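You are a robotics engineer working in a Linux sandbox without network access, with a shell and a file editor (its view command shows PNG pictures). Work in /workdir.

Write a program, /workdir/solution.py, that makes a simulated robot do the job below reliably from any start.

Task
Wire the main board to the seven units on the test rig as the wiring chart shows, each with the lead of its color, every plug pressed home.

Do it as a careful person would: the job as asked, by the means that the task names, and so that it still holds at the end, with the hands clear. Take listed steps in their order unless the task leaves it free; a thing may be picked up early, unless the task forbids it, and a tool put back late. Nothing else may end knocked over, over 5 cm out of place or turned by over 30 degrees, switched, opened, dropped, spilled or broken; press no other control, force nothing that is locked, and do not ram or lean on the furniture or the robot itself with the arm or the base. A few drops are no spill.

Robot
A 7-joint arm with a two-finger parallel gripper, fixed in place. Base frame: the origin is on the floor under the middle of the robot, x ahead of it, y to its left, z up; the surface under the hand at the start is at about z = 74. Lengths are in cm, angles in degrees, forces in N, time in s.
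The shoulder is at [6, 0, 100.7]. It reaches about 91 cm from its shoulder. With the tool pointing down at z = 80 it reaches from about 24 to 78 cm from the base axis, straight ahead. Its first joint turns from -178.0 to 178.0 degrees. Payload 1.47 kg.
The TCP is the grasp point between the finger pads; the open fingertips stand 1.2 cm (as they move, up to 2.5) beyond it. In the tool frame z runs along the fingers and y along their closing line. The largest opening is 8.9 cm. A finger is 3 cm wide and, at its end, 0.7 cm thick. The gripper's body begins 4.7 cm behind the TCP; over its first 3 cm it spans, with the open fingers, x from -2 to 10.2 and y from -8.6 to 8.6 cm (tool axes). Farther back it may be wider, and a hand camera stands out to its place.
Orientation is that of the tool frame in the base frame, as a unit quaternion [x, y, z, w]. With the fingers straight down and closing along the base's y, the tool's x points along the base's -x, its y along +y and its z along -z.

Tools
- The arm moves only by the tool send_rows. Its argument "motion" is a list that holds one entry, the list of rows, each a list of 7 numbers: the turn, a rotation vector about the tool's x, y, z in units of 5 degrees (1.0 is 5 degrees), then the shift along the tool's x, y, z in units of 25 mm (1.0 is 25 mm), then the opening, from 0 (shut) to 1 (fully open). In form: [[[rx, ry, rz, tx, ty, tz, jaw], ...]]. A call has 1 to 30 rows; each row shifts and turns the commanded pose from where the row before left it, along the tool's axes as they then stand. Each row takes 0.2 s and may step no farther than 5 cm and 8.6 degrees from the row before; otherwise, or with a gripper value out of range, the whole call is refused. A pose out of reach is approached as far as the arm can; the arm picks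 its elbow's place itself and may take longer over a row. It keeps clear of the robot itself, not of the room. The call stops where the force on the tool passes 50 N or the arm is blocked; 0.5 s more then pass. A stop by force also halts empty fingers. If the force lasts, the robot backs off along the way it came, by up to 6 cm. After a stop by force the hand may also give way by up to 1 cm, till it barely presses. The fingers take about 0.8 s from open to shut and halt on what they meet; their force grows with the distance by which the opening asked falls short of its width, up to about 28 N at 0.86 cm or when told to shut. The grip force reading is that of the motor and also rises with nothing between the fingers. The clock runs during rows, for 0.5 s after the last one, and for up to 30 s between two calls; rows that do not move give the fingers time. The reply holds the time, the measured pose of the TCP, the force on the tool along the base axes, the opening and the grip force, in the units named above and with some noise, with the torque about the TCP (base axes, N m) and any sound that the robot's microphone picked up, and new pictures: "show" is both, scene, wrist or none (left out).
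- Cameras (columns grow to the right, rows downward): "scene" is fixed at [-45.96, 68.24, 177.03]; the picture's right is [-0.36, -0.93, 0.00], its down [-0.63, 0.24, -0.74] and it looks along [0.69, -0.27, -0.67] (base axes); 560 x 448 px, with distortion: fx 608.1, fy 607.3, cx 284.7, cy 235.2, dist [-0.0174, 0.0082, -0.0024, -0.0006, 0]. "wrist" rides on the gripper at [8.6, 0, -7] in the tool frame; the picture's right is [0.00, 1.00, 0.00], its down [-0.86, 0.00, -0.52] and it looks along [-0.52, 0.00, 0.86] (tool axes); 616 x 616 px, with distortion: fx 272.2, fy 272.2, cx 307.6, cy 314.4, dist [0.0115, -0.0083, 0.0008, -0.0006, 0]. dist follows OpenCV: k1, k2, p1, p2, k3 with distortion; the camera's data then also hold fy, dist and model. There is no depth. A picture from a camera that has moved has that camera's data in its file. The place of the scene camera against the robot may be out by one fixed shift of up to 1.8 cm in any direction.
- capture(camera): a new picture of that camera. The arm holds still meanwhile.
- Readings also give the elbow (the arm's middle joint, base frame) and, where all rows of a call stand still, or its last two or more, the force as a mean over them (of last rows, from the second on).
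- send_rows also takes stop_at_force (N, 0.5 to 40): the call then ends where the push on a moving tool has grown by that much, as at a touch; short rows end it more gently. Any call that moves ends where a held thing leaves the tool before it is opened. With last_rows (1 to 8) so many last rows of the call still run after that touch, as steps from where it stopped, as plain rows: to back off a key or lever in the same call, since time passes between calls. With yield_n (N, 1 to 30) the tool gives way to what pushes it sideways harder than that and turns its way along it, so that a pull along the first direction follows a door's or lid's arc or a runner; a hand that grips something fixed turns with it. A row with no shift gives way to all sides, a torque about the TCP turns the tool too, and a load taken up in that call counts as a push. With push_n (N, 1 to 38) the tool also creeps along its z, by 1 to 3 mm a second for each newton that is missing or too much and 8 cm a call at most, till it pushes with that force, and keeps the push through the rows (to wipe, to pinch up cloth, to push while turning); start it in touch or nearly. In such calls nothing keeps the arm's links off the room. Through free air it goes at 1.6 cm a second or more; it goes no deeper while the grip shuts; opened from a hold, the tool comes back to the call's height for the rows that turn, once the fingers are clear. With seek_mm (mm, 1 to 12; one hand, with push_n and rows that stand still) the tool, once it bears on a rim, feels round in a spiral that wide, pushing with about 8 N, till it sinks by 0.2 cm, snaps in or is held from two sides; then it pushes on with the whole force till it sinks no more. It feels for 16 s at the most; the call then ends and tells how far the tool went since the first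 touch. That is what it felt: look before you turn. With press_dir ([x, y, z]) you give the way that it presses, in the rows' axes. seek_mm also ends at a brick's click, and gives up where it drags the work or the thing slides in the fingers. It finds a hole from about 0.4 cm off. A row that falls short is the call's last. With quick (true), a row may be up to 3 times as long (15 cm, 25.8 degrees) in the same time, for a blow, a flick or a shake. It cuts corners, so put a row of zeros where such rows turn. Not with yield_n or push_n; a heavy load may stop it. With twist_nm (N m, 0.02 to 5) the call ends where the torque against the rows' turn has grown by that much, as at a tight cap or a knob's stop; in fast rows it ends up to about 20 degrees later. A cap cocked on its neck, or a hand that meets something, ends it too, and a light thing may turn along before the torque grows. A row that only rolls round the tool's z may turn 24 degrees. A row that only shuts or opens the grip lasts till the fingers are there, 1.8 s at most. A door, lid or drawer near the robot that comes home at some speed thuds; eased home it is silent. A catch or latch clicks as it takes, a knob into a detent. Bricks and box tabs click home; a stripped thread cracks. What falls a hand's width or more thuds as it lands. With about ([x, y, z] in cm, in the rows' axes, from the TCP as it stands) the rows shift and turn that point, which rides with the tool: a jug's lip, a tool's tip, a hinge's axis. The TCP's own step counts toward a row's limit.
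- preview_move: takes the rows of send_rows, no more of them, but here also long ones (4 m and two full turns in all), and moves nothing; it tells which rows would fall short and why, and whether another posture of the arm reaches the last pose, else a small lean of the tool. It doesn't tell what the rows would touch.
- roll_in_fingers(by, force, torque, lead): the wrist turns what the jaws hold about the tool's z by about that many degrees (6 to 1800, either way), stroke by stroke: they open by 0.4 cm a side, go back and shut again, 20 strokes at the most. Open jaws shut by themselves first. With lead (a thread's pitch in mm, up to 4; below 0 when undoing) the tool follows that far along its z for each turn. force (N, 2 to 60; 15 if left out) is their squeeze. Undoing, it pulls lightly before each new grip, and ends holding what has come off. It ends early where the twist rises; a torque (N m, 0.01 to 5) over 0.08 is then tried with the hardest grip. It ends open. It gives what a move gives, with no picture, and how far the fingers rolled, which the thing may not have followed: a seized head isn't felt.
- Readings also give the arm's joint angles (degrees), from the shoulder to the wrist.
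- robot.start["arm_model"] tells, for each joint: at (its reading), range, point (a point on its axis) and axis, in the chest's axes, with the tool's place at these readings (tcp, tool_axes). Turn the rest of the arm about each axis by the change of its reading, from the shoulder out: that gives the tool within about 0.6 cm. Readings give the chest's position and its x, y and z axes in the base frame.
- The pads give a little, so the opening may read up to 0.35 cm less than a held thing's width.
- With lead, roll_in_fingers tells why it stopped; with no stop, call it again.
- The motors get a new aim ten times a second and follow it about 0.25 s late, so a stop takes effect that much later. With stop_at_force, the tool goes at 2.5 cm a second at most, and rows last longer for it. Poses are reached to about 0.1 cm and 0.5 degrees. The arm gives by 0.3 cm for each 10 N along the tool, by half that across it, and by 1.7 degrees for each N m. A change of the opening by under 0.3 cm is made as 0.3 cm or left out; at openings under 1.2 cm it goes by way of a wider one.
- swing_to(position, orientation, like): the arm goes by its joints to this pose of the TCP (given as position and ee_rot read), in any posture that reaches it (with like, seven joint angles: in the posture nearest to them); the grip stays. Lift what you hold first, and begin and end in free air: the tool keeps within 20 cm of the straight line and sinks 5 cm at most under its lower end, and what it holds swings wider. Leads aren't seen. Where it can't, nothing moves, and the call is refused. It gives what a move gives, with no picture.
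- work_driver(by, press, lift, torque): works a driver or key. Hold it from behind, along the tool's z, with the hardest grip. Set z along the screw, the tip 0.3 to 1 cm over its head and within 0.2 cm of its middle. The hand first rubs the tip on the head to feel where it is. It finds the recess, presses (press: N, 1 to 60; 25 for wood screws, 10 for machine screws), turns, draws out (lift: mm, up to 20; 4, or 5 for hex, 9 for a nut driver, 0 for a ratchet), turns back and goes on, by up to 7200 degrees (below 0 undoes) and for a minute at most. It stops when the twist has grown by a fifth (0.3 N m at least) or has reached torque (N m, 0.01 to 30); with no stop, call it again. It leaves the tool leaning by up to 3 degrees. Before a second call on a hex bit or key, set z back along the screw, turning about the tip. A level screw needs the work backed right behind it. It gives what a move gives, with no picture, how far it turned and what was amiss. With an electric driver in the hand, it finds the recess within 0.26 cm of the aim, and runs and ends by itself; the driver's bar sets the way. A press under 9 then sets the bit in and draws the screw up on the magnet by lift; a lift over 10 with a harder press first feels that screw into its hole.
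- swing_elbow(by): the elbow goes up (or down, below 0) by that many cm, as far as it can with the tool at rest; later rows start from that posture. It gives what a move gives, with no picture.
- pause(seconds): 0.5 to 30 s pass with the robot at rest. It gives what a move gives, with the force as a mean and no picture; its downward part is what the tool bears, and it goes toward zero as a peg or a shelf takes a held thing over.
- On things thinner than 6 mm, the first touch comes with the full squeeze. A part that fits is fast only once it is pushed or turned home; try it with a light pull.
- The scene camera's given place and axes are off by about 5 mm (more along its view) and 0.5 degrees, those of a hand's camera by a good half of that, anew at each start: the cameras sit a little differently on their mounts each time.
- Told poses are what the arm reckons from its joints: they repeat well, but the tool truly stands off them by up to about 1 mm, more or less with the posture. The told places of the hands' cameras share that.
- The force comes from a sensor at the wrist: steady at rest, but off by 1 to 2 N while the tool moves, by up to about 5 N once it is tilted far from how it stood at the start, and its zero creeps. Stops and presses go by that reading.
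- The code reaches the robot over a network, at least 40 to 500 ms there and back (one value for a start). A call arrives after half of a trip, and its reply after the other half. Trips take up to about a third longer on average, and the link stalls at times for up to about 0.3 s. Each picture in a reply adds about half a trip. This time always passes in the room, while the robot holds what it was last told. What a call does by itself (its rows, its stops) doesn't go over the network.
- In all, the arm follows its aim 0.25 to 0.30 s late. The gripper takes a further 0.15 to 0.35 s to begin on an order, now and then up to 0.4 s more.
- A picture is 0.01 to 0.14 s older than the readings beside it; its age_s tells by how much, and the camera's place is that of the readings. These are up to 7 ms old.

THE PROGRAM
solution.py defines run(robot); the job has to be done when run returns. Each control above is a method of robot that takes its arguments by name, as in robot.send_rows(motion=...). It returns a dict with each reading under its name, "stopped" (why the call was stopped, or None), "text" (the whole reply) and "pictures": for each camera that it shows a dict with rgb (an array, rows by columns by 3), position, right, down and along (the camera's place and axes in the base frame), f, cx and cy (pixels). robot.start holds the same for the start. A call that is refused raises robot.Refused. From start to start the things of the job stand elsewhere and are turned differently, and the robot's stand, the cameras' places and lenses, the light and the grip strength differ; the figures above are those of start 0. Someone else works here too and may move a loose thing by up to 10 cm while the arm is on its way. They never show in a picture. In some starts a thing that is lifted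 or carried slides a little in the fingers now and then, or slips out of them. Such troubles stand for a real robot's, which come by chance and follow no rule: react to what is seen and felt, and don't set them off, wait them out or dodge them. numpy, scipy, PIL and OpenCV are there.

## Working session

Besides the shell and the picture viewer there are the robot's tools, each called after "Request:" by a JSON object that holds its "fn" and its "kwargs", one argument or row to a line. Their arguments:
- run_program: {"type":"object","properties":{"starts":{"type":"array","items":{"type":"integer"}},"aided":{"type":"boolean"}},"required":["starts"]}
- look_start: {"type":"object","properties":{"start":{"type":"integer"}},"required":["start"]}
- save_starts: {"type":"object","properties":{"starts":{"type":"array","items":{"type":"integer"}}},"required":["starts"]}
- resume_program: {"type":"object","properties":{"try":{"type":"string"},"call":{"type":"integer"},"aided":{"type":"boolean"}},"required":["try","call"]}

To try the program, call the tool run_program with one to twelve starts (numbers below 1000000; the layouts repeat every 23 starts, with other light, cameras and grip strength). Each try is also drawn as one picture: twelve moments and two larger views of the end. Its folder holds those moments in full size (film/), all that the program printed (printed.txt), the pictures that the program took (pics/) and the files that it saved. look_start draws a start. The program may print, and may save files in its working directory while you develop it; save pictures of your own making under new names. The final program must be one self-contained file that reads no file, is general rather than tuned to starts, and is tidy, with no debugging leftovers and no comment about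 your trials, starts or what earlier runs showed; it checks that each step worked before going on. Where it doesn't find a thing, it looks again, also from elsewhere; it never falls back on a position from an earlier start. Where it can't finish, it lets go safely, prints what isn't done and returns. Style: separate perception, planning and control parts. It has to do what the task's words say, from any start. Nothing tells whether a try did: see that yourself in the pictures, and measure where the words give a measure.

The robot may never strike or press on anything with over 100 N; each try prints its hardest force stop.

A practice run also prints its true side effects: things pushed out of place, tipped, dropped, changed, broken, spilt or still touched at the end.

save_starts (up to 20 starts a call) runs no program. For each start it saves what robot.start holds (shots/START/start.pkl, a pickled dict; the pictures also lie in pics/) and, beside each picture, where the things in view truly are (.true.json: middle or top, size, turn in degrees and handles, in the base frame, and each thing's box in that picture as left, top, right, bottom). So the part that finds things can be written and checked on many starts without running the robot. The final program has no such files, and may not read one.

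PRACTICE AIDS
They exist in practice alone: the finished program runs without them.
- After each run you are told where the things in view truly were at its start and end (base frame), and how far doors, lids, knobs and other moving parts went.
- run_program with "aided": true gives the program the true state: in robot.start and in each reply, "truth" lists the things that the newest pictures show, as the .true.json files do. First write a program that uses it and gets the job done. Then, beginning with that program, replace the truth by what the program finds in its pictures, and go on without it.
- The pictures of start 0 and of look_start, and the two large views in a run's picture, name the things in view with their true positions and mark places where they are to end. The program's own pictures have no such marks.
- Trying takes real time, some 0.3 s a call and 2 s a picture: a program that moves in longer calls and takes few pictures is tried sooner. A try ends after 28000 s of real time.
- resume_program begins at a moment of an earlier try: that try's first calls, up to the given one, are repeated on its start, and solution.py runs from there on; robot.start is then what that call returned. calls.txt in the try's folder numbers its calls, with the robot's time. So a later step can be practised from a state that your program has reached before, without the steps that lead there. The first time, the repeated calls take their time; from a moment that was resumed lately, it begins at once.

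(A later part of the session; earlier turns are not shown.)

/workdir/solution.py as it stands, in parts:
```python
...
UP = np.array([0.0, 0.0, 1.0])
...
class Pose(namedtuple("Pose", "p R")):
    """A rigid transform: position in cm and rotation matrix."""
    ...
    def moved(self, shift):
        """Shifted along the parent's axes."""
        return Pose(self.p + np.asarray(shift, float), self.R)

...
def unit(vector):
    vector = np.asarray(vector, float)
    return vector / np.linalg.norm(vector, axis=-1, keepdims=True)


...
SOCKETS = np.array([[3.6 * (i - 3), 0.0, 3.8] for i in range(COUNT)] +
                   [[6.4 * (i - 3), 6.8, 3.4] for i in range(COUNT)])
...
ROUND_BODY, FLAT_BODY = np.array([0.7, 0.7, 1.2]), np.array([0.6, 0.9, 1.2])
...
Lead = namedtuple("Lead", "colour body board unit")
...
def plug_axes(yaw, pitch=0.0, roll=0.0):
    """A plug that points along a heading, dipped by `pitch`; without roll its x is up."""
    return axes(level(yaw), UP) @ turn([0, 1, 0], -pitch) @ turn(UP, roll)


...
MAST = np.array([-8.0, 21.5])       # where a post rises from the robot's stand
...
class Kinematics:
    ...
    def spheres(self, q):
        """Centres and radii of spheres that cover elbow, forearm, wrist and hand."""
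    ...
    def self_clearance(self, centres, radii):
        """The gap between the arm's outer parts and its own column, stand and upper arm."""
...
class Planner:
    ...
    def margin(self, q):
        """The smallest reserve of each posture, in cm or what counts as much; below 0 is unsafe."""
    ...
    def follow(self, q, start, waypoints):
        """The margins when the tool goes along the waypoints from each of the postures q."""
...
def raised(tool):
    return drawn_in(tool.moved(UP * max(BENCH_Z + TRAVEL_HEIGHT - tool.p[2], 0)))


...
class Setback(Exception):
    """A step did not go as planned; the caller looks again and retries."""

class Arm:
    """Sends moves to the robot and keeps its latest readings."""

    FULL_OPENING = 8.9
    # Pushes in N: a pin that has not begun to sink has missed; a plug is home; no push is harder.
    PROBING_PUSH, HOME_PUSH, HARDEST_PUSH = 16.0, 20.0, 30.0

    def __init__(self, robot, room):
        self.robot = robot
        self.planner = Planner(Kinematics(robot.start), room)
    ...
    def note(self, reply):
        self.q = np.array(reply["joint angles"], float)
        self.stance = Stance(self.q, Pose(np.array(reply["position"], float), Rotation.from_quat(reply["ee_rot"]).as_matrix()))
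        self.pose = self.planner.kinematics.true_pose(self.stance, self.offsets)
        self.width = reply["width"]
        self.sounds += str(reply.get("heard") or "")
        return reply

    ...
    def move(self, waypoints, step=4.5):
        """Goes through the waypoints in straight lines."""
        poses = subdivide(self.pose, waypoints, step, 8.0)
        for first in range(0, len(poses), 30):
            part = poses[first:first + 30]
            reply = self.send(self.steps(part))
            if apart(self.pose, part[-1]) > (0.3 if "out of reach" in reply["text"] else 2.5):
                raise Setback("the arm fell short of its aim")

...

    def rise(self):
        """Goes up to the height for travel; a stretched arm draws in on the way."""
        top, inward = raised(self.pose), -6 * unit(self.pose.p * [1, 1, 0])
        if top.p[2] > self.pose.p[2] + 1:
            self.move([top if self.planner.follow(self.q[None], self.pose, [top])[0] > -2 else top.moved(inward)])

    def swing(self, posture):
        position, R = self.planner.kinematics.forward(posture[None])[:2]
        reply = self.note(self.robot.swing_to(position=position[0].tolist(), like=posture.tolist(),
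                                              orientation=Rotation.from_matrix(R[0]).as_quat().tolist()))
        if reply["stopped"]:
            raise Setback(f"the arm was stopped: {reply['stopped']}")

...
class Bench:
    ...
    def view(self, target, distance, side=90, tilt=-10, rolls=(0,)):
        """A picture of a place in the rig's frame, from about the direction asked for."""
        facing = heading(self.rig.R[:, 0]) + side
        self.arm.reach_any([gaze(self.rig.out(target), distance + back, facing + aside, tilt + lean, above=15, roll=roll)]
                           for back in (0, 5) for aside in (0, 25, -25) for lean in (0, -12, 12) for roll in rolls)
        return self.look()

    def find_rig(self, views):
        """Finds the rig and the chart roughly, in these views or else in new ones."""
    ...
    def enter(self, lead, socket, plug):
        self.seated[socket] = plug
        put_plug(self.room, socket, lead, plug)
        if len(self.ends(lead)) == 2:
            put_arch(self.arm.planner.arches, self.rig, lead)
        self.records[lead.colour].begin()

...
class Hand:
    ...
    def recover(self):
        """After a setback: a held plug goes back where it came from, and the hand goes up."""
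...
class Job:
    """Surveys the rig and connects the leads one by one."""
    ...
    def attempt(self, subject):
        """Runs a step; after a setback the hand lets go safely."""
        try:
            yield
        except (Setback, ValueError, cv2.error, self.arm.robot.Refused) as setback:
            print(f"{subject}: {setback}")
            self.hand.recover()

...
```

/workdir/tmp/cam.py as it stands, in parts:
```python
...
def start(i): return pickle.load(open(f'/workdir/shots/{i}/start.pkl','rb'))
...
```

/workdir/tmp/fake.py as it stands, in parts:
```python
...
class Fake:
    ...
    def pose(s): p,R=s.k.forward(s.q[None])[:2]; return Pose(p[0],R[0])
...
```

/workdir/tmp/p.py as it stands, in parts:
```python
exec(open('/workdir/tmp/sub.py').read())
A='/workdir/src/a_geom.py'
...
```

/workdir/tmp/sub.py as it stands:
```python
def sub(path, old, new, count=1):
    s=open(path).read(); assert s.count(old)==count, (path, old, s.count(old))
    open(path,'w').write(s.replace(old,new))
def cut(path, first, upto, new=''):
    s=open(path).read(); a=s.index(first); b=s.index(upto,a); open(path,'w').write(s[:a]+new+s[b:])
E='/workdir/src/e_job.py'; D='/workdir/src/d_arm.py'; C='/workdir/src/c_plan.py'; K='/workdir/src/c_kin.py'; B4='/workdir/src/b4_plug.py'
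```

```bash
cd /workdir; ls runs/043_start308 runs/043_start308/film; ls runs/043_start308/pics | tail -8; ls runs/043_start308/pics | wc -l; awk '$2>900' runs/043_start308/calls.txt | awk '{printf "%s:%s:%s ", $1,$2,substr($4,1,5)}' | fold -w 220 | head -40; sed -n 60,206p src/c_kin.py
```

```text
runs/043_start308:
calls.txt
film
film.png
pics
printed.txt
solution.py

runs/043_start308/film:
00_0s.png
01_42s.png
02_95s.png
03_140s.png
04_237s.png
05_333s.png
06_510s.png
07_709s.png
08_880s.png
09_1032s.png
10_1270s.png
11_1430s.png
532_wrist.json
532_wrist.png
535_wrist.json
535_wrist.png
540_wrist.json
540_wrist.png
543_wrist.json
543_wrist.png
116
456:900.2:send_ 457:901.9:send_ 458:903.6:send_ 459:905.2:send_ 460:906.9:send_ 461:908.5:send_ 462:910.1:send_ 463:911.8:send_ 464:913.5:send_ 465:915.1:send_ 466:916.9:send_ 467:918.4:send_ 468:925.3:send_ 469:926.5:se
nd_ 470:929.8:swing 471:932.8:swing 472:933.2:previ 473:937.6:swing 474:939.9:swing 475:942.3:swing 476:942.6:previ 477:944.3:send_ 478:945.6:pause 479:945.9:captu 480:947.8:send_ 481:949.1:pause 482:949.4:captu 483:952.
7:previ 484:957.6:send_ 485:959.1:send_ 486:960.4:pause 487:960.6:captu 488:962.8:send_ 489:964.0:pause 490:964.3:captu 491:965.7:send_ 492:967.3:send_ 493:967.6:previ 494:972.6:send_ 495:978.1:send_ 496:980.7:send_ 497:
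981.7:send_ 498:983.0:send_ 499:984.6:send_ 500:986.2:send_ 501:987.9:send_ 502:989.5:send_ 503:991.1:send_ 504:992.8:send_ 505:994.5:send_ 506:996.1:send_ 507:997.8:send_ 508:999.4:send_ 509:1001.1:send_ 510:1002.7:send
_ 511:1004.4:send_ 512:1006.0:send_ 513:1008.0:send_ 514:1009.5:send_ 515:1016.3:send_ 516:1018.4:send_ 517:1019.6:send_ 518:1020.9:send_ 519:1022.0:send_ 520:1023.0:send_ 521:1024.5:send_ 522:1025.8:send_ 523:1026.9:sen
d_ 524:1028.0:send_ 525:1029.1:send_ 526:1030.2:send_ 527:1031.3:send_ 528:1032.5:send_ 529:1033.6:send_ 530:1034.7:send_ 531:1035.8:send_ 532:1036.9:send_ 533:1038.2:send_ 534:1039.3:send_ 535:1040.6:send_ 536:1041.7:se
nd_ 537:1042.8:send_ 538:1043.8:send_ 539:1044.9:send_ 540:1045.9:send_ 541:1047.0:send_ 542:1048.2:send_ 543:1049.2:send_ 544:1050.3:send_ 545:1051.4:send_ 546:1052.7:send_ 547:1054.0:send_ 548:1055.2:send_ 549:1056.2:s
end_ 550:1057.3:send_ 551:1058.4:send_ 552:1059.5:send_ 553:1060.6:send_ 554:1061.7:send_ 555:1062.7:send_ 556:1063.8:send_ 557:1065.0:send_ 558:1066.2:send_ 559:1067.5:send_ 560:1068.5:send_ 561:1069.5:send_ 562:1070.7:
send_ 563:1071.7:send_ 564:1072.8:send_ 565:1073.9:send_ 566:1075.0:send_ 567:1076.1:send_ 568:1077.3:send_ 569:1078.5:send_ 570:1079.7:send_ 571:1080.7:send_ 572:1081.8:send_ 573:1082.8:send_ 574:1083.9:send_ 575:1085.0
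:send_ 576:1086.1:send_ 577:1087.2:send_ 578:1088.4:send_ 579:1089.6:send_ 580:1090.8:send_ 581:1092.1:send_ 582:1093.1:send_ 583:1094.4:send_ 584:1095.4:send_ 585:1096.4:send_ 586:1097.7:send_ 587:1098.7:send_ 588:1099.
9:send_ 589:1101.0:send_ 590:1102.0:send_ 591:1103.1:send_ 592:1104.2:send_ 593:1105.3:send_ 594:1106.5:send_ 595:1107.7:send_ 596:1108.9:send_ 597:1110.0:send_ 598:1111.1:send_ 599:1112.2:send_ 600:1113.2:send_ 601:1114
.3:send_ 602:1115.3:send_ 603:1116.7:send_ 604:1117.8:send_ 605:1118.8:send_ 606:1120.0:send_ 607:1121.2:send_ 608:1122.4:send_ 609:1123.6:send_ 610:1124.7:send_ 611:1125.7:send_ 612:1126.8:send_ 613:1127.9:send_ 614:112
9.0:send_ 615:1130.1:send_ 616:1131.2:send_ 617:1132.4:send_ 618:1133.6:send_ 619:1134.8:send_ 620:1136.0:send_ 621:1137.0:send_ 622:1138.2:send_ 623:1139.3:send_ 624:1140.5:send_ 625:1141.7:send_ 626:1142.7:send_ 627:11
43.8:send_ 628:1144.9:send_ 629:1146.2:send_ 630:1147.4:send_ 631:1148.7:send_ 632:1149.7:send_ 633:1150.8:send_ 634:1151.9:send_ 635:1152.9:send_ 636:1154.0:send_ 637:1155.2:send_ 638:1156.3:send_ 639:1157.4:send_ 640:1
158.6:send_ 641:1159.8:send_ 642:1161.1:send_ 643:1162.1:send_ 644:1163.2:send_ 645:1164.3:send_ 646:1165.4:send_ 647:1166.5:send_ 648:1167.5:send_ 649:1168.6:send_ 650:1169.7:send_ 651:1171.0:send_ 652:1172.2:send_ 653:
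1173.4:send_ 654:1174.5:send_ 655:1175.5:send_ 656:1176.6:send_ 657:1177.7:send_ 658:1178.8:send_ 659:1179.8:send_ 660:1181.1:send_ 661:1182.2:send_ 662:1183.4:send_ 663:1184.6:send_ 664:1185.8:send_ 665:1186.9:send_ 666
:1187.9:send_ 667:1189.0:send_ 668:1190.0:send_ 669:1191.2:send_ 670:1192.3:send_ 671:1193.4:send_ 672:1194.5:send_ 673:1195.7:send_ 674:1196.9:send_ 675:1198.2:send_ 676:1199.2:send_ 677:1200.3:send_ 678:1201.3:send_ 67
9:1202.5:send_ 680:1203.6:send_ 681:1204.7:send_ 682:1205.7:send_ 683:1206.8:send_ 684:1208.1:send_ 685:1209.3:send_ 686:1210.6:send_ 687:1211.6:send_ 688:1212.7:send_ 689:1213.7:send_ 690:1214.8:send_ 691:1215.9:send_ 6
92:1217.0:send_ 693:1218.0:send_ 694:1219.1:send_ 695:1220.4:send_ 696:1221.6:send_ 697:1222.8:send_ 698:1223.9:send_ 699:1225.0:send_ 700:1226.0:send_ 701:1227.1:send_ 702:1228.2:send_ 703:1229.3:send_ 704:1230.4:send_ 
705:1231.6:send_ 706:1232.8:send_ 707:1234.1:send_ 708:1235.3:send_ 709:1236.4:send_ 710:1237.5:send_ 711:1238.5:send_ 712:1239.6:send_ 713:1240.8:send_ 714:1241.8:send_ 715:1243.0:send_ 716:1244.0:send_ 717:1245.3:send_
 718:1246.6:send_ 719:1247.8:send_ 720:1248.9:send_ 721:1249.9:send_ 722:1251.0:send_ 723:1252.1:send_ 724:1253.2:send_ 725:1254.3:send_ 726:1255.5:send_ 727:1256.6:send_ 728:1257.8:send_ 729:1259.1:send_ 730:1260.3:send
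_ 731:1261.4:send_ 732:1262.5:send_ 733:1263.5:send_ 734:1264.6:send_ 735:1265.7:send_ 736:1266.8:send_ 737:1267.9:send_ 738:1269.0:send_ 739:1270.2:send_ 740:1271.4:send_ 741:1272.6:send_ 742:1273.7:send_ 743:1274.7:sen
d_ 744:1275.8:send_ 745:1276.9:send_ 746:1278.0:send_ 747:1279.1:send_ 748:1280.2:send_ 749:1281.3:send_ 750:1282.6:send_ 751:1283.8:send_ 752:1285.1:send_ 753:1286.2:send_ 754:1287.2:send_ 755:1288.3:send_ 756:1289.3:se
nd_ 757:1290.5:send_ 758:1291.5:send_ 759:1292.7:send_ 760:1293.8:send_ 761:1295.1:send_ 762:1296.3:send_ 763:1297.6:send_ 764:1298.6:send_ 765:1299.7:send_ 766:1300.7:send_ 767:1301.8:send_ 768:1302.9:send_ 769:1304.0:s
end_ 770:1305.0:send_ 771:1306.1:send_ 772:1307.4:send_ 773:1308.7:send_ 774:1309.9:send_ 775:1310.9:send_ 776:1312.0:send_ 777:1313.0:send_ 778:1314.1:send_ 779:1315.2:send_ 780:1316.3:send_ 781:1317.4:send_ 782:1318.4:
send_ 783:1319.6:send_ 784:1320.9:send_ 785:1322.1:send_ 786:1323.2:send_ 787:1324.2:send_ 788:1325.3:send_ 789:1326.4:send_ 790:1327.5:send_ 791:1328.7:send_ 792:1329.7:send_ 793:1330.8:send_ 794:1332.0:send_ 795:1333.3
:send_ 796:1334.5:send_ 797:1335.5:send_ 798:1336.6:send_ 799:1337.7:send_ 800:1338.8:send_ 801:1339.9:send_ 802:1341.0:send_ 803:1342.0:send_ 804:1343.2:send_ 805:1344.4:send_ 806:1345.7:send_ 807:1346.9:send_ 808:1347.
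9:send_ 809:1349.0:send_ 810:1350.1:send_ 811:1351.1:send_ 812:1352.3:send_ 813:1353.4:send_ 814:1354.5:send_ 815:1355.7:send_ 816:1357.0:send_ 817:1358.2:send_ 818:1359.4:send_ 819:1360.4:send_ 820:1361.5:send_ 821:1362
.6:send_ 822:1363.8:send_ 823:1364.9:send_ 824:1366.0:send_ 825:1367.0:send_ 826:1368.2:send_ 827:1369.4:send_ 828:1370.6:send_ 829:1371.9:send_ 830:1372.9:send_ 831:1374.0:send_ 832:1375.1:send_ 833:1376.1:send_ 834:137
7.2:send_ 835:1378.5:send_ 836:1379.5:send_ 837:1380.6:send_ 838:1381.9:send_ 839:1383.1:send_ 840:1384.4:send_ 841:1385.5:send_ 842:1386.6:send_ 843:1387.6:send_ 844:1388.7:send_ 845:1389.8:send_ 846:1391.0:send_ 847:13
92.0:send_ 848:1393.2:send_ 849:1394.4:send_ 850:1395.6:send_ 851:1396.9:send_ 852:1398.0:send_ 853:1399.0:send_ 854:1400.1:send_ 855:1401.2:send_ 856:1402.3:send_ 857:1403.5:send_ 858:1404.5:send_ 859:1405.6:send_ 860:1
406.8:send_ 861:1408.1:send_ 862:1409.5:send_ 863:1410.6:send_ 864:1411.7:send_ 865:1412.8:send_ 866:1413.9:send_ 867:1415.0:send_ 868:1416.2:send_ 869:1417.2:send_ 870:1418.2:send_ 871:1419.4:send_ 872:1420.5:send_ 873:
1421.6:send_ 874:1422.7:send_ 875:1423.7:send_ 876:1424.8:send_ 877:1425.9:send_ 878:1427.0:send_ 879:1428.0:send_ 880:1429.1:send_ 881:1430.2:send_ 
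    def postures(self, pose, near):
        """A spread of distinct postures that reach the pose."""
        bearing = heading(pose.p - self.points[0])
        seeds = [near] + [[wrap(bearing - swivel * side), side * (20 + 0.5 * abs(swivel)), swivel * side, 100,
                           roll, pitch, spin]
                          for swivel in (-60, -30, 0, 30, 60) for side in (1, -1)
                          for roll, pitch in ((0, 70), (80, 70), (-80, 70), (150, 30), (-150, 30))
                          for spin in (-110, 0, 110)]
        q, miss = self.inverse(pose, np.array(seeds, float), 22)
        kept = []
        for posture in q[miss < 0.05]:
            if all(np.abs(posture - other).max() > 12 for other in kept):
                kept.append(posture)
        return np.array(kept).reshape(-1, 7)

    def spheres(self, q):
        """Centres and radii of spheres that cover elbow, forearm, wrist and hand."""
        p, R, points, a = self.forward(q)
        elbow, wrist = points[:, 3], points[:, 5]
        links = [(elbow, 5.5), (elbow - 6 * a[:, 3], 5.5), (wrist - 25 * a[:, 4], 5.0),
                 (wrist - 25 * a[:, 4] - 6 * a[:, 3], 5.0), (wrist - 17 * a[:, 4], 4.8),
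                 (wrist - 9 * a[:, 4] - 3 * a[:, 5], 4.5), (wrist + a[:, 5], 4.0), (wrist - 4.5 * a[:, 5], 4.2)]
        hand = p[:, None] + HAND[:, :3] @ R.transpose(0, 2, 1)
        return (np.concatenate([np.stack([c for c, _ in links], axis=1), hand], axis=1),
                np.r_[[r for _, r in links], HAND[:, 3]])

    def self_clearance(self, centres, radii):
        """The gap between the arm's outer parts and its own column, stand and upper arm."""
        shoulder, outer, size = self.points[0], centres[:, 6:], radii[6:]
        nearest = shoulder + UP * np.clip(outer[..., 2:] - shoulder[2], -100, 0)
        column = np.linalg.norm(outer - nearest, axis=2) - size - 9.0
        limb = centres[:, :1] - shoulder
        share = np.clip(((outer - shoulder) * limb).sum(2) / (limb ** 2).sum(2), 0, 1)
        upper = np.linalg.norm(outer - shoulder - share[..., None] * limb, axis=2) - size - 7.5
        hand = np.linalg.norm(centres[:, 11:, None] - centres[:, None, 2:6], axis=3) - radii[11:, None] - radii[2:6]
        mast = np.linalg.norm(centres[..., :2] - MAST, axis=2) - radii - 4.5
        return np.minimum.reduce([np.minimum(column, upper).min(axis=1), mast.min(axis=1), hand.min(axis=(1, 2)) + 1.0])


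class Room:
    """What the arm must keep off: the bench top and a set of boxes."""

    def __init__(self, boxes=()):
        self.boxes = dict(boxes)

    def put(self, name, frame, low, high):
        low, high = np.array(low, float), np.array(high, float)
        self.boxes[name] = (Pose(frame.out((low + high) / 2), frame.R), (high - low) / 2)

    def box_gap(self, points):
        gap = np.full(points.shape[:-1], np.inf)
        for frame, half in self.boxes.values():
            beyond = np.abs(frame.into(points)) - half
            gap = np.minimum(gap, np.linalg.norm(np.maximum(beyond, 0), axis=-1) + np.minimum(beyond.max(axis=-1), 0))
        return gap

    def gap(self, points):
        return np.minimum(points[..., 2] - BENCH_Z, self.box_gap(points))

    def hand_gap(self, tool, opening=None):
        """The clearance of the hand at this pose; with an opening, that of its fingers too."""
        spheres = HAND + [0, 0, 0, 0.2]
        if opening is not None:
            finger = FINGER + [0, opening / 2, 0, 0]
            spheres = np.vstack([spheres, finger, finger * [1, -1, 1, 1]])
        return float((self.gap(tool.out(spheres[:, :3])) - spheres[:, 3]).min())

    def plugs(self):
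        """The room with only the seated plugs in it, which go by their sockets' numbers."""
        return Room({name: box for name, box in self.boxes.items() if name in range(len(SOCKETS))})


class Planner:
    """Chooses postures in which a tool path stays reachable and clear, and ways to get into them."""

    def __init__(self, kinematics, room):
        self.kinematics, self.room = kinematics, room
        self.arches = Room()    # where connected cords stand; only a hand that plugs in may go there
        self.random = np.random.default_rng(0)

    def margin(self, q):
        """The smallest reserve of each posture, in cm or what counts as much; below 0 is unsafe."""
        model = self.kinematics
        centres, radii = model.spheres(q)
        gaps = self.room.gap(centres) - radii
        hand = gaps[:, -len(HAND):].min(axis=1)
        limits = np.minimum(q - model.low, model.high - q).min(axis=1)
        return np.minimum.reduce([gaps[:, :-len(HAND)].min(axis=1) - 2.0, np.where(hand < 0, hand - 2, np.inf),
                                  model.self_clearance(centres, radii) - 2.0, (limits - 2) / 3, (q[:, 3] - 25) / 4])

    def follow(self, q, start, waypoints):
        """The margins when the tool goes along the waypoints from each of the postures q."""
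        worst, q = np.full(len(q), np.inf), q.copy()
        for pose in subdivide(start, waypoints, 4.0, 10.0):
            live = worst >= -2
            if not live.any():
                break
            before = q[live]
            q[live], miss = self.kinematics.inverse(pose, before, 3)
            jump = np.abs(q[live] - before).max(axis=1)
            worst[live] = np.minimum.reduce([worst[live], self.margin(q[live]), np.where(miss > 0.3, -9, np.inf),
                                             (50 - jump) / 5])
        return worst

    def spares_cords(self, start, waypoints):
        """Whether the hand keeps off the cords' arches on its way, as far as the way's ends allow."""
        gaps = [self.arches.hand_gap(pose, 3.0) for pose in [start] + subdivide(start, waypoints, 4.0, 15.0)]
        return min(gaps) > min(1.0, gaps[0], gaps[-1]) - 0.5

    def starts(self, now, waypoints, reserve):
        """Postures at the first waypoint from which the rest can be followed, the best first."""
        q = self.kinematics.postures(waypoints[0], now)
        if not len(q):
            return q
        margins = np.minimum(self.margin(q), self.follow(q, waypoints[0], waypoints[1:]))
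        elbow = self.kinematics.forward(q)[2][:, 3, 2] - self.kinematics.points[0, 2]
        worth = np.minimum(margins, 3.0) + np.minimum(elbow, 20) / 12 - np.abs(q - now).max(axis=1) / 100
        return q[[index for index in np.argsort(-worth) if margins[index] >= reserve]]

    def swing_margin(self, starts, goals):
        """The margins of straight joint moves, which must stay high and near the straight line."""
        shares = np.linspace(0, 1, 15)[:, None, None]
        q = (starts + shares * (goals - starts)).reshape(-1, 7)
        tips = self.kinematics.forward(q)[0].reshape(len(shares), -1, 3)
        astray = np.linalg.norm(tips - tips[0] - shares * (tips[-1] - tips[0]), axis=2)
        sunk = np.minimum(tips[0, :, 2], tips[-1, :, 2]) - tips[..., 2]
        centres, radii = self.kinematics.spheres(q)
        low = (np.minimum(self.room.gap(centres) - 4, self.arches.gap(centres) - 1) - radii).min(axis=1)
        margins = np.array([np.minimum(self.margin(q), low).reshape(len(shares), -1),
                            self.room.gap(tips) - 8, self.arches.gap(tips) - 4, 16 - astray, 3.5 - sunk])
        return (margins[:, 1:] - np.minimum(margins[:, :1], 0) * (1.5 - 1.5 * shares[1:, 0])).min(axis=(0, 1))

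    def swings(self, now, goal):
        """Postures to swing through in order to reach the goal; empty if no safe way is found."""
        if self.swing_margin(now[None], goal[None])[0] >= 0:
            return [goal]
        for stops, spread in ((1, 15), (1, 35), (2, 20), (2, 40)):
            shares = np.linspace(0, 1, stops + 2)[:, None, None]
            chains = now + shares * (goal - now) + np.zeros((1, 300, 7))
            chains[1:-1] += self.random.normal(0, spread, (1, 300, 7)) + self.random.normal(0, 8, (stops, 300, 7))
            safe = np.minimum.reduce([self.swing_margin(a, b) for a, b in zip(chains, chains[1:])]) >= 0
            safe &= (chains[1:-1, :, 3] < 145).all(axis=0)
            if safe.any():
                lengths = np.abs(np.diff(chains, axis=0)).max(axis=2).sum(axis=0)
                return list(chains[1:, np.argmin(np.where(safe, lengths, np.inf))])
        return []
```

View /workdir/runs/043_start308/film.png

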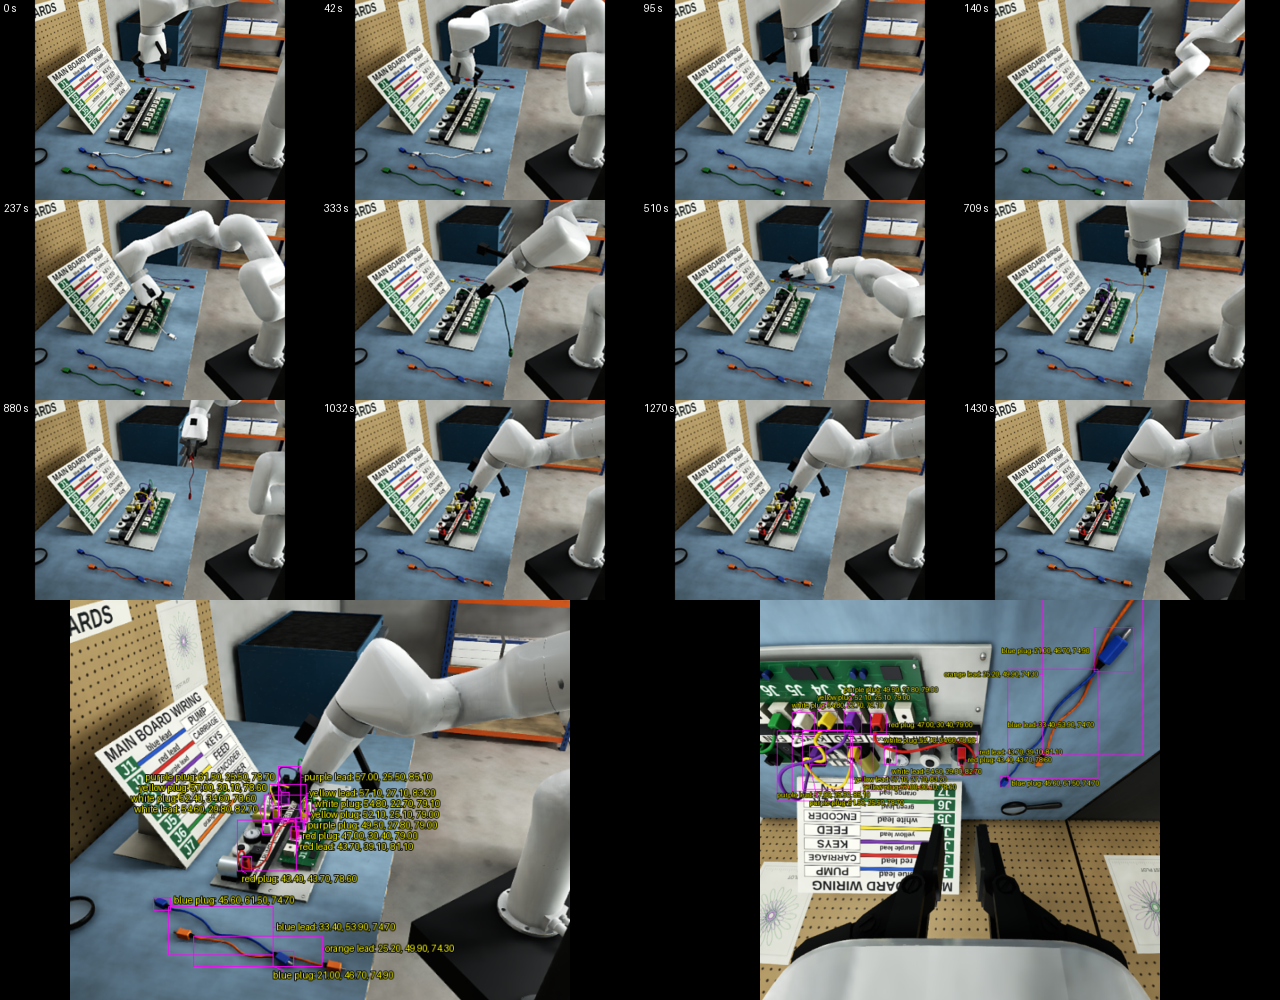

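```bash
cd /workdir; ls runs/043_start308/pics | tail -6; cat runs/043_start308/pics/543_wrist.json; echo; sed -n 510,520p runs/043_start308/calls.txt; cat tmp/fake.py | head -60; ls shots | tr '\n' ' ' | cut -c1-300; grep -h "SHORT" runs/0[23]*/log.txt runs/040*/log.txt | cut -c1-200 | tail -12
```

```text
535_wrist.json
535_wrist.png
540_wrist.json
540_wrist.png
543_wrist.json
543_wrist.png
{"position": [49.2, 11.1, 88.18], "right": [-0.6725, 0.74, -0.0142], "down": [0.7394, 0.671, -0.0554], "along": [-0.0314, -0.0477, -0.9984], "f": 272.2, "cx": 307.6, "cy": 314.4, "fy": 272.2, "dist": [0.0115, -0.0083, 0.0008, -0.0006, 0], "model": "radial", "age_s": 0.044}
510 1002.7 s send_rows
511 1004.4 s send_rows
512 1006.0 s send_rows
513 1008.0 s send_rows
514 1009.5 s send_rows
515 1016.3 s send_rows
516 1018.4 s send_rows
517 1019.6 s send_rows
518 1020.9 s send_rows
519 1022.0 s send_rows
520 1023.0 s send_rows
import sys,glob,pickle,json,time
for _f in sorted(glob.glob('/workdir/src/[a-e]*.py')): exec(open(_f).read())
np.set_printoptions(precision=1,suppress=True,linewidth=220)
W=[('blue',0,0,1),('red',0,1,0),('purple',1,2,4),('yellow',0,3,3),('white',1,4,2),('green',1,5,6),('orange',0,6,5)]
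LEADS=[Lead(c,FLAT_BODY if f else ROUND_BODY,j,7+u) for c,f,j,u in W]
class Fake:
    class Refused(Exception): pass
    def __init__(s,st): s.start=st; s.k=Kinematics(st); s.q=np.array(st['joint angles']); s.t=0; s.w=8.9; s.nsw=0; s.maxq4=0
    def pose(s): p,R=s.k.forward(s.q[None])[:2]; return Pose(p[0],R[0])
    def rep(s):
        P=s.pose(); return {'position':P.p,'ee_rot':Rotation.from_matrix(P.R).as_quat(),'joint angles':s.q,'ft_force':np.zeros(3),'width':s.w,'stopped':None,'heard':'snap','text':''}
    def pause(s,seconds): s.t+=seconds; return s.rep()
    def preview_move(s,motion): return {'text':''}
    def send_rows(s,motion,**k):
        P=s.pose()
        for r in motion[0]:
            P=P@Pose(np.array(r[3:6])*2.5,from_rotvec(np.radians(np.array(r[:3])*5))); s.q=s.k.inverse(P,s.q[None],4)[0][0]; s.t+=.2
        s.t+=.8; s.w=max(r[6]*8.9,s.grip); return s.rep()
    def swing_to(s,position,orientation,like):
        s.t+=1.3+np.abs(s.q-like).max()/55; s.q=np.array(like); s.nsw+=1; s.maxq4=max(s.maxq4,like[3]); return s.rep()
def layout(k,rng):
    st=pickle.load(open(f'/workdir/shots/{k}/start.pkl','rb')); v=View(st['pictures']['scene']); rig,_=locate_board(v); ch,sc=locate_chart(v,rig)
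    t=json.load(open(glob.glob(f'/workdir/shots/{k}/pics/*scene*.true.json')[0])); t=t if isinstance(t,list) else t.get('things',t)
    loose={}
    for l in LEADS:
        P=[np.array(x['centre']) for x in t if x['name']==l.colour+' plug']
        if len(P)<2:
            u=-rng.uniform(28,48); v0=rng.uniform(-17,2); P=[rig.out([u,v0,.7]),rig.out([u+rng.normal(0,3),v0+28.4,.7])]
        loose[l.colour]=[Pose(a,plug_axes(heading(a-b)+rng.normal(0,6))) for a,b in (P,P[::-1])]
    return st,rig,ch,loose
def survey(s,*a):
    s.rig=T[1]; furnish(s.room,s.rig); put_chart(s.room,T[2],3.0)
    s.view([0, 3, 3.7], 24, tilt=-12); s.view([0, 22, 13], 36, tilt=-35); [s.view([0, 3, 3.7], 22, side, 25) for side in (0, -90, 180)]
    put_chart(s.room,T[2],.3); s.leads=LEADS
    for c,P in T[3].items(): s.records[c].plugs=[Sighting(p,False) for p in P]
def scan(s,spot):
    s.view([*spot,0],39,tilt=-18)
    for c,P in T[3].items(): s.records[c].plugs=[Sighting(p,False) for p in P]
def inspect(s,lead,place,side,reach):
    way=s.arm.reach_any(stereo_ways(place,side)); s.arm.move(way[1:])
    if lead.board in s.seated:
        place=s.rig.out(np.r_[s.rig.into(place)[:2],1])
        r=rng; pitch=r.uniform(0,30); P=Pose(place+[r.normal(0,1.5),r.normal(0,1.5),0],plug_axes(heading(place-s.seated[lead.board].p)+r.normal(0,20),pitch,r.uniform(0,180) if pitch>12 else 90*r.integers(2)))
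        return P.moved(-UP*hover(lead,P))
    P=min(T[3][lead.colour],key=lambda p:np.linalg.norm(p.p-place)); return P.moved(-UP*hover(lead,P))
Bench.survey,Bench.scan,Bench.inspect=survey,scan,inspect
_shut,_carry=Hand.confirm,Hand.carry
def shut(s,lead,grip,t): f.grip=s.arm.width=grip.width; s.lead=lead; _shut(s,lead,grip,t)
def carry(s,ways):
    e=_carry(s,ways); l=s.lead; grip=s.grip
    if e.p[2]<77: T[3][l.colour]=[e.moved([0,0,-.15]),e.at([0,0,-28]).turned([1,0,0],180).moved([0,0,-.15])]
    out.append(f"{l.colour[:3]}{'B' if l.board in s.bench.seated else 'A' if e.p[2]>77 else 'R'}:{np.degrees(np.arctan2(grip.hold.R[2,2],-grip.hold.R[0,2])):.0f}/{wrap(attitude(s.bench.rig.inverse()@e)[0]):.0f}"); return e
Hand.confirm,Hand.carry=shut,carry
follow_plug=lambda v,l,p,w:p
Bench.look=lambda s:None
spot_mouths=lambda *a:[]
presence=lambda *a:1
_ts=Hand.take_seated
def ts(s,lead,k,w): _ts(s,lead,k,w); g=s.grip; out.append(f"P{k}:{np.degrees(np.arctan2(g.hold.R[2,2],-g.hold.R[0,2])):.0f}/{wrap(attitude(s.bench.rig.inverse()@g.plug)[0]):.0f}")
Hand.take_seated=ts
0 1 10 11 12 13 14 15 16 17 18 19 2 20 200 201 202 203 204 205 206 207 208 209 21 210 211 212 213 214 215 216 217 218 219 22 220 221 222 223 224 225 226 227 228 229 230 231 232 233 234 235 236 237 238 239 240 241 242 243 244 245 246 247 248 249 250 251 252 253 254 255 256 257 258 259 260 261 262 263
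[322 667s]   SHORT  can: row 3 (row 3: joint 1, 7 at its end (1 is at the shoulder); short by 2.3 cm and 1.0 degrees)
[768 1428s]   SHORT  can: row 2 (row 2: the arm is stretched; short by 0.8 cm and 0.0 degrees)
```

View /workdir/runs/043_start308/film/11_1430s.png

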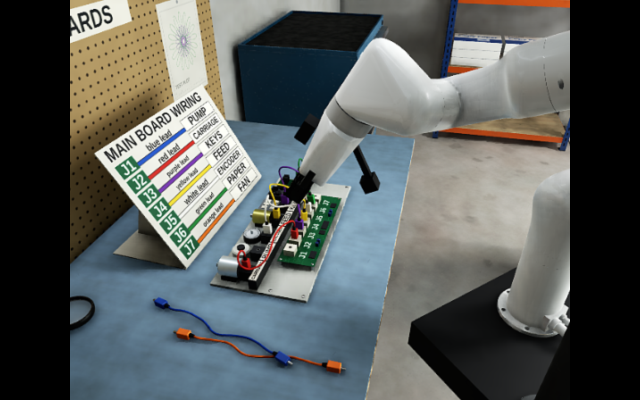

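```bash
cd /workdir; cat > tmp/t160.py <<'E'
import sys,glob,json,cv2,numpy as np
L=[]
for r in sys.argv[1:]:
    fs=sorted(glob.glob(f'/workdir/runs/{r}/pics/*wrist.png'),key=lambda f:int(f.split('/')[-1].split('_')[0]))
    for f in (fs[-2],):
        im=cv2.imread(f)[60:400]; im=cv2.resize(im,None,fx=1.0,fy=1.0); cv2.putText(im,r,(3,14),0,0.5,(0,255,255),1); L.append(im)
while len(L)%3: L.append(L[0]*0)
cv2.imwrite('/workdir/tmp/a.png',np.vstack([np.hstack(L[i:i+3]) for i in range(0,len(L),3)]))
E
python tmp/t160.py $(for s in 300 302 304 306 310 312 314 316 318 320 322; do echo 043_start$s; done)
```

```text
(no output)
```

View /workdir/tmp/a.png

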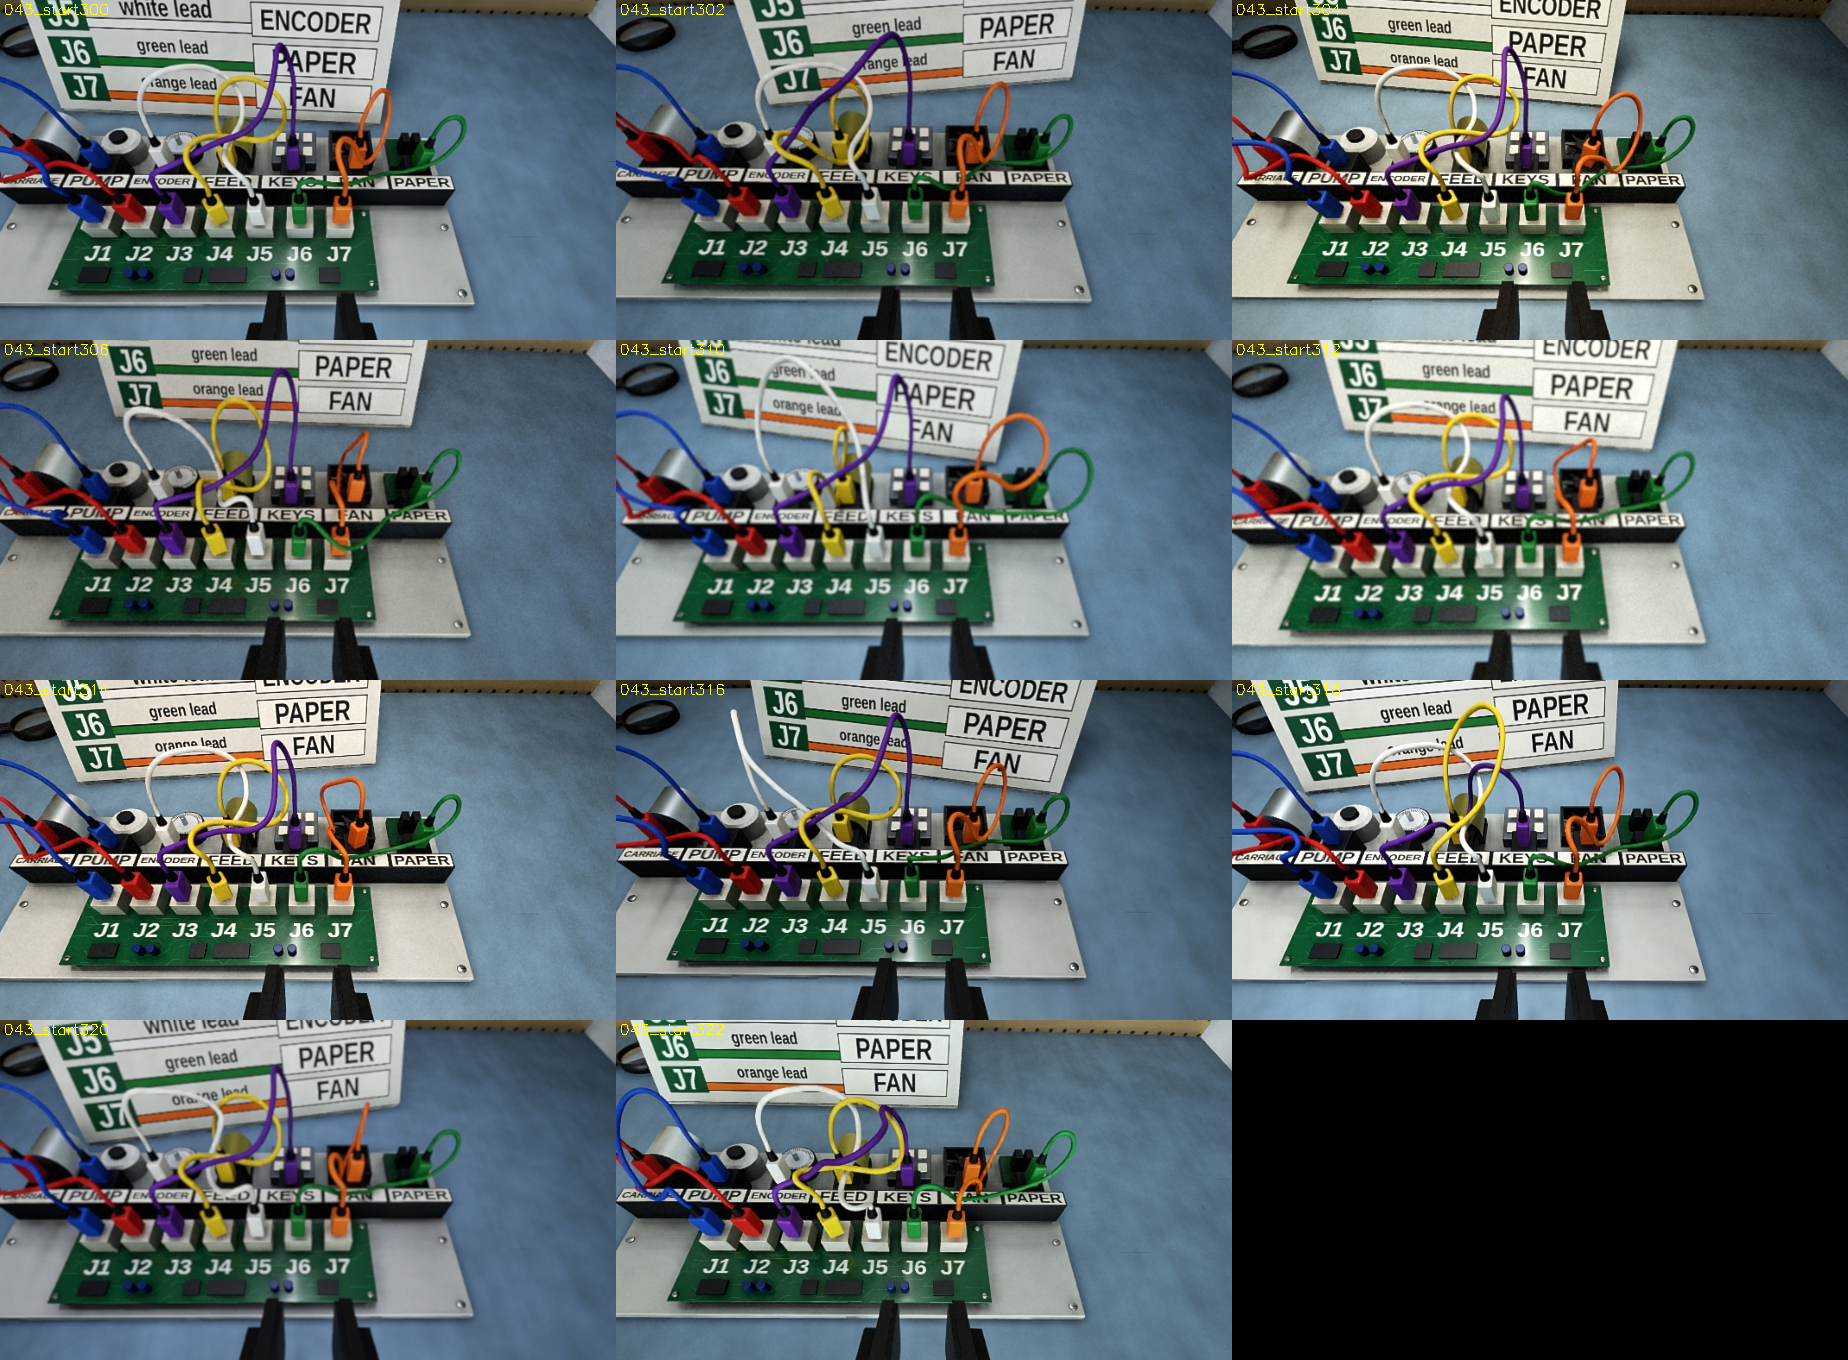

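Request:
{"fn": "save_starts", "kwargs": {
  "starts": [308]
}}

```text
shots/308: start.pkl, pics/000_scene.true.json, pics/000_wrist.true.json
```

```bash
cd /workdir; cp solution.py tmp/final_043.py; python - <<'E'
exec(open('/workdir/tmp/sub.py').read())
sub(D,'''class Arm:
''','''class OutOfReach(Setback):
    """The arm's posture did not let it get all the way."""


class Arm:
''')
sub(D,'raise Setback("the arm fell short of its aim")','raise OutOfReach("the arm fell short of its aim")')
cut(D,'''    def rise(self)''','''    def swing(self''','''    def rise(self):
        """Goes up to the height for travel, as far as the posture allows; a stretched arm draws in on the way."""
        top, inward = raised(self.pose), -6 * unit(self.pose.p * [1, 1, 0])
        if top.p[2] > self.pose.p[2] + 1:
            with contextlib.suppress(OutOfReach):
                self.move([top if self.planner.follow(self.q[None], self.pose, [top])[0] > -2 else top.moved(inward)])

''')
E
cat > tmp/st.py <<'E'

import pickle,types
np.set_printoptions(precision=1,suppress=True,linewidth=200)
class _R:
    def __init__(s,r,st): s.r=r; s.start=st; s.Refused=r.Refused
    def __getattr__(s,n):
        def f(**k):
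            try: rep=getattr(s.r,n)(**k)
            except s.r.Refused as e: print('REFUSED',n,str(e)[:200]); raise
            if n=='preview_move': print('  preview',rep['text'][:200])
            elif 'position' in rep and n!='pause': print(' ',n,np.array(rep['position']),np.array(rep['joint angles']),rep['stopped'],rep.get('heard'),rep['text'].split('out of reach')[1][:260].split('\n')[0] if 'out of reach' in rep['text'] else '')
            return rep
        return f
W=[('blue',0,0,1),('red',0,1,0),('purple',1,2,4),('yellow',0,3,3),('white',1,4,2),('green',1,5,6),('orange',0,6,5)]
def setup(robot):
    st=pickle.load(open('/workdir/shots/308/start.pkl','rb'))
    job=Job(_R(robot,st)); a,b=job.arm,job.bench
    b.find_rig(job.start_views); a.note(robot.start); a.opening=2.2
    b.leads=[Lead(c,FLAT_BODY if f else ROUND_BODY,j,7+u) for c,f,j,u in W]
    for l in b.leads[1:6]:
        for k in (l.board,l.unit): b.enter(l,k,b.rig@Pose(SOCKETS[k]+UP*1.2,plug_axes(0,90)))
    print('rig',b.rig.p,'at',a.pose.p,a.q,'margin',a.planner.margin(a.q[None]),'range',a.planner.kinematics.low,a.planner.kinematics.high)
    print('follow',a.planner.follow(a.q[None],a.pose,[raised(a.pose)]))
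    return job,a,b
E
python - <<'E'
import pickle,base64,zlib
st=pickle.load(open('/workdir/shots/308/start.pkl','rb')); print(st.keys())
E
cat src/[a-e]*.py tmp/st.py > solution.py; cat >> solution.py <<'E'
def run(robot):
    print(robot.start['position'],robot.start['joint angles'],'arm_model' in robot.start)
    job,a,b=setup(robot)
    a.rise(); print('margin',a.planner.margin(a.q[None]))
    for spot in ((-36,6),(36,6)):
        with job.attempt('bench'):
            b.view([*spot,0],39,tilt=-18); print('viewed',spot)
E
python -m py_compile solution.py
```

```text
dict_keys(['stopped', 'text', 'time', 'position', 'ee_rot', 'ft_force', 'wrist_torque', 'width', 'gripper_force', 'joint angles', 'elbow', 'chest position', 'chest axes', 'pictures', 'arm_model'])
```

Request:
{"fn": "resume_program", "kwargs": {
  "try": "043_start308",
  "call": 515
}}

```text
start 308: the program ran to its end; ended at 1036 s after 11 calls; force stops 0; side effects: none; picture: runs/045_start308/film.png
truly, at the start (base frame, cm): red lead middle [74.9, 1.0, 74.3]; red plug middle [64.0, -8.4, 74.7], turned -50.0 degrees; red plug middle [85.9, 10.1, 74.7], turned -50.0 degrees; blue lead middle [33.6, 53.6, 74.8]; blue plug middle [20.9, 46.7, 74.9], turned -63.0 degrees; blue plug middle [46.0, 60.7, 74.7], turned -59.0 degrees; white lead middle [33.9, 44.5, 74.3]; white plug middle [27.9, 31.6, 74.6], turned -17.0 degrees; white plug middle [41.1, 56.7, 74.6], turned -26.0 degrees; yellow lead middle [78.3, 9.6, 74.3]; yellow plug middle [67.3, 0.4, 74.7], turned -50.0 degrees; yellow plug middle [89.3, 18.7, 74.7], turned -50.0 degrees; purple lead middle [82.0, 0.3, 74.3]; purple plug middle [72.3, -10.3, 74.6], turned -43.0 degrees; purple plug middle [91.7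, 10.7, 74.6], turned -43.0 degrees; orange lead middle [25.2, 49.9, 74.3]
truly, at the end (base frame, cm): red lead middle [43.7, 39.1, 81.1]; red plug middle [43.4, 43.7, 78.6], turned 45.0 degrees; red plug middle [47.0, 30.4, 79.0], turned 46.0 degrees; blue lead middle [33.4, 53.9, 74.7]; blue plug middle [21.0, 46.7, 74.9], turned -65.0 degrees; blue plug middle [45.6, 61.5, 74.7], turned -59.0 degrees; white lead middle [54.6, 29.8, 82.7]; white plug middle [52.4, 34.6, 78.6], turned -135.0 degrees; white plug middle [54.8, 22.7, 79.1], turned -136.0 degrees; yellow lead middle [57.1, 27.1, 83.2]; yellow plug middle [57.0, 30.1, 78.6], turned -46.0 degrees; yellow plug middle [52.1, 25.1, 79.0], turned 164.0 degrees; purple lead middle [57.0, 25.5, 85.1]; purple plug middle [61.5, 25.5, 78.7], turned 46.0 degrees; purple plug middle [49.5, 27.8, 79.0], turned 46.0 degrees; orange lead middle [25.2, 49.9, 74.3]
[37.46, 37.64, 91.49] [156.3, 22.0, -100.7, 142.7, 54.5, 16.2, 146.3] True
rig [50.8 26.8 74. ] at [37.5 37.6 91.5] [ 156.3   22.  -100.7  142.7   54.5   16.2  146.3] margin [2.5] range [-175. -116. -175.   -3. -175.  -95. -175.] [175. 118. 175. 181. 175. 178. 175.]
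follow [-1.3]
  send_rows [ 37.4  37.6 101. ] [ 159.1   41.5 -116.1  135.1   56.8   42.8  146.2] None None 
margin [-3.7]
  swing_to [ 46.4  47.5 130.2] [109.6  -5.5 -59.2  92.    9.5  37.  102.5] None None 
  swing_to [ 18.7  45.7 100.9] [ 88.5 -17.7  -8.1 138.3 -38.2  36.1  61.8] None None 
  preview every row is in reach
  send_rows [ 18.8  45.7 100.5] [ 88.4 -17.2  -8.3 138.6 -38.3  35.5  62.1] None None 
viewed (-36, 6)
  preview every row is in reach
  send_rows [ 69.6  -5.4 100.5] [108.1 -55.1 -94.9  95.  -37.9  53.1 -32.3] None None 
viewed (36, 6)
```

```bash
cd /workdir; cat src/[a-e]*.py tmp/st.py > solution.py; cat >> solution.py <<'E'
def run(robot):
    job,a,b=setup(robot)
    k=a.planner.kinematics
    def parts():
        c,r=k.spheres(a.q[None]); print('margin',a.planner.margin(a.q[None]),'self',k.self_clearance(c,r),'mast',(np.linalg.norm(c[0,:,:2]-MAST,axis=1)-r-4.5)[:4],'elbow',c[0,0])
    parts()
    try: a.move([raised(a.pose).moved(-6*unit(a.pose.p*[1,1,0]))])
    except Setback as e: print('SETBACK',e)
    parts()
    job.hand.recover(); parts()
    for spot in ((-36,6),(36,6)):
        with job.attempt('bench'):
            b.view([*spot,0],39,tilt=-18); print('viewed',spot)
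E
```

```text
(no output)
```

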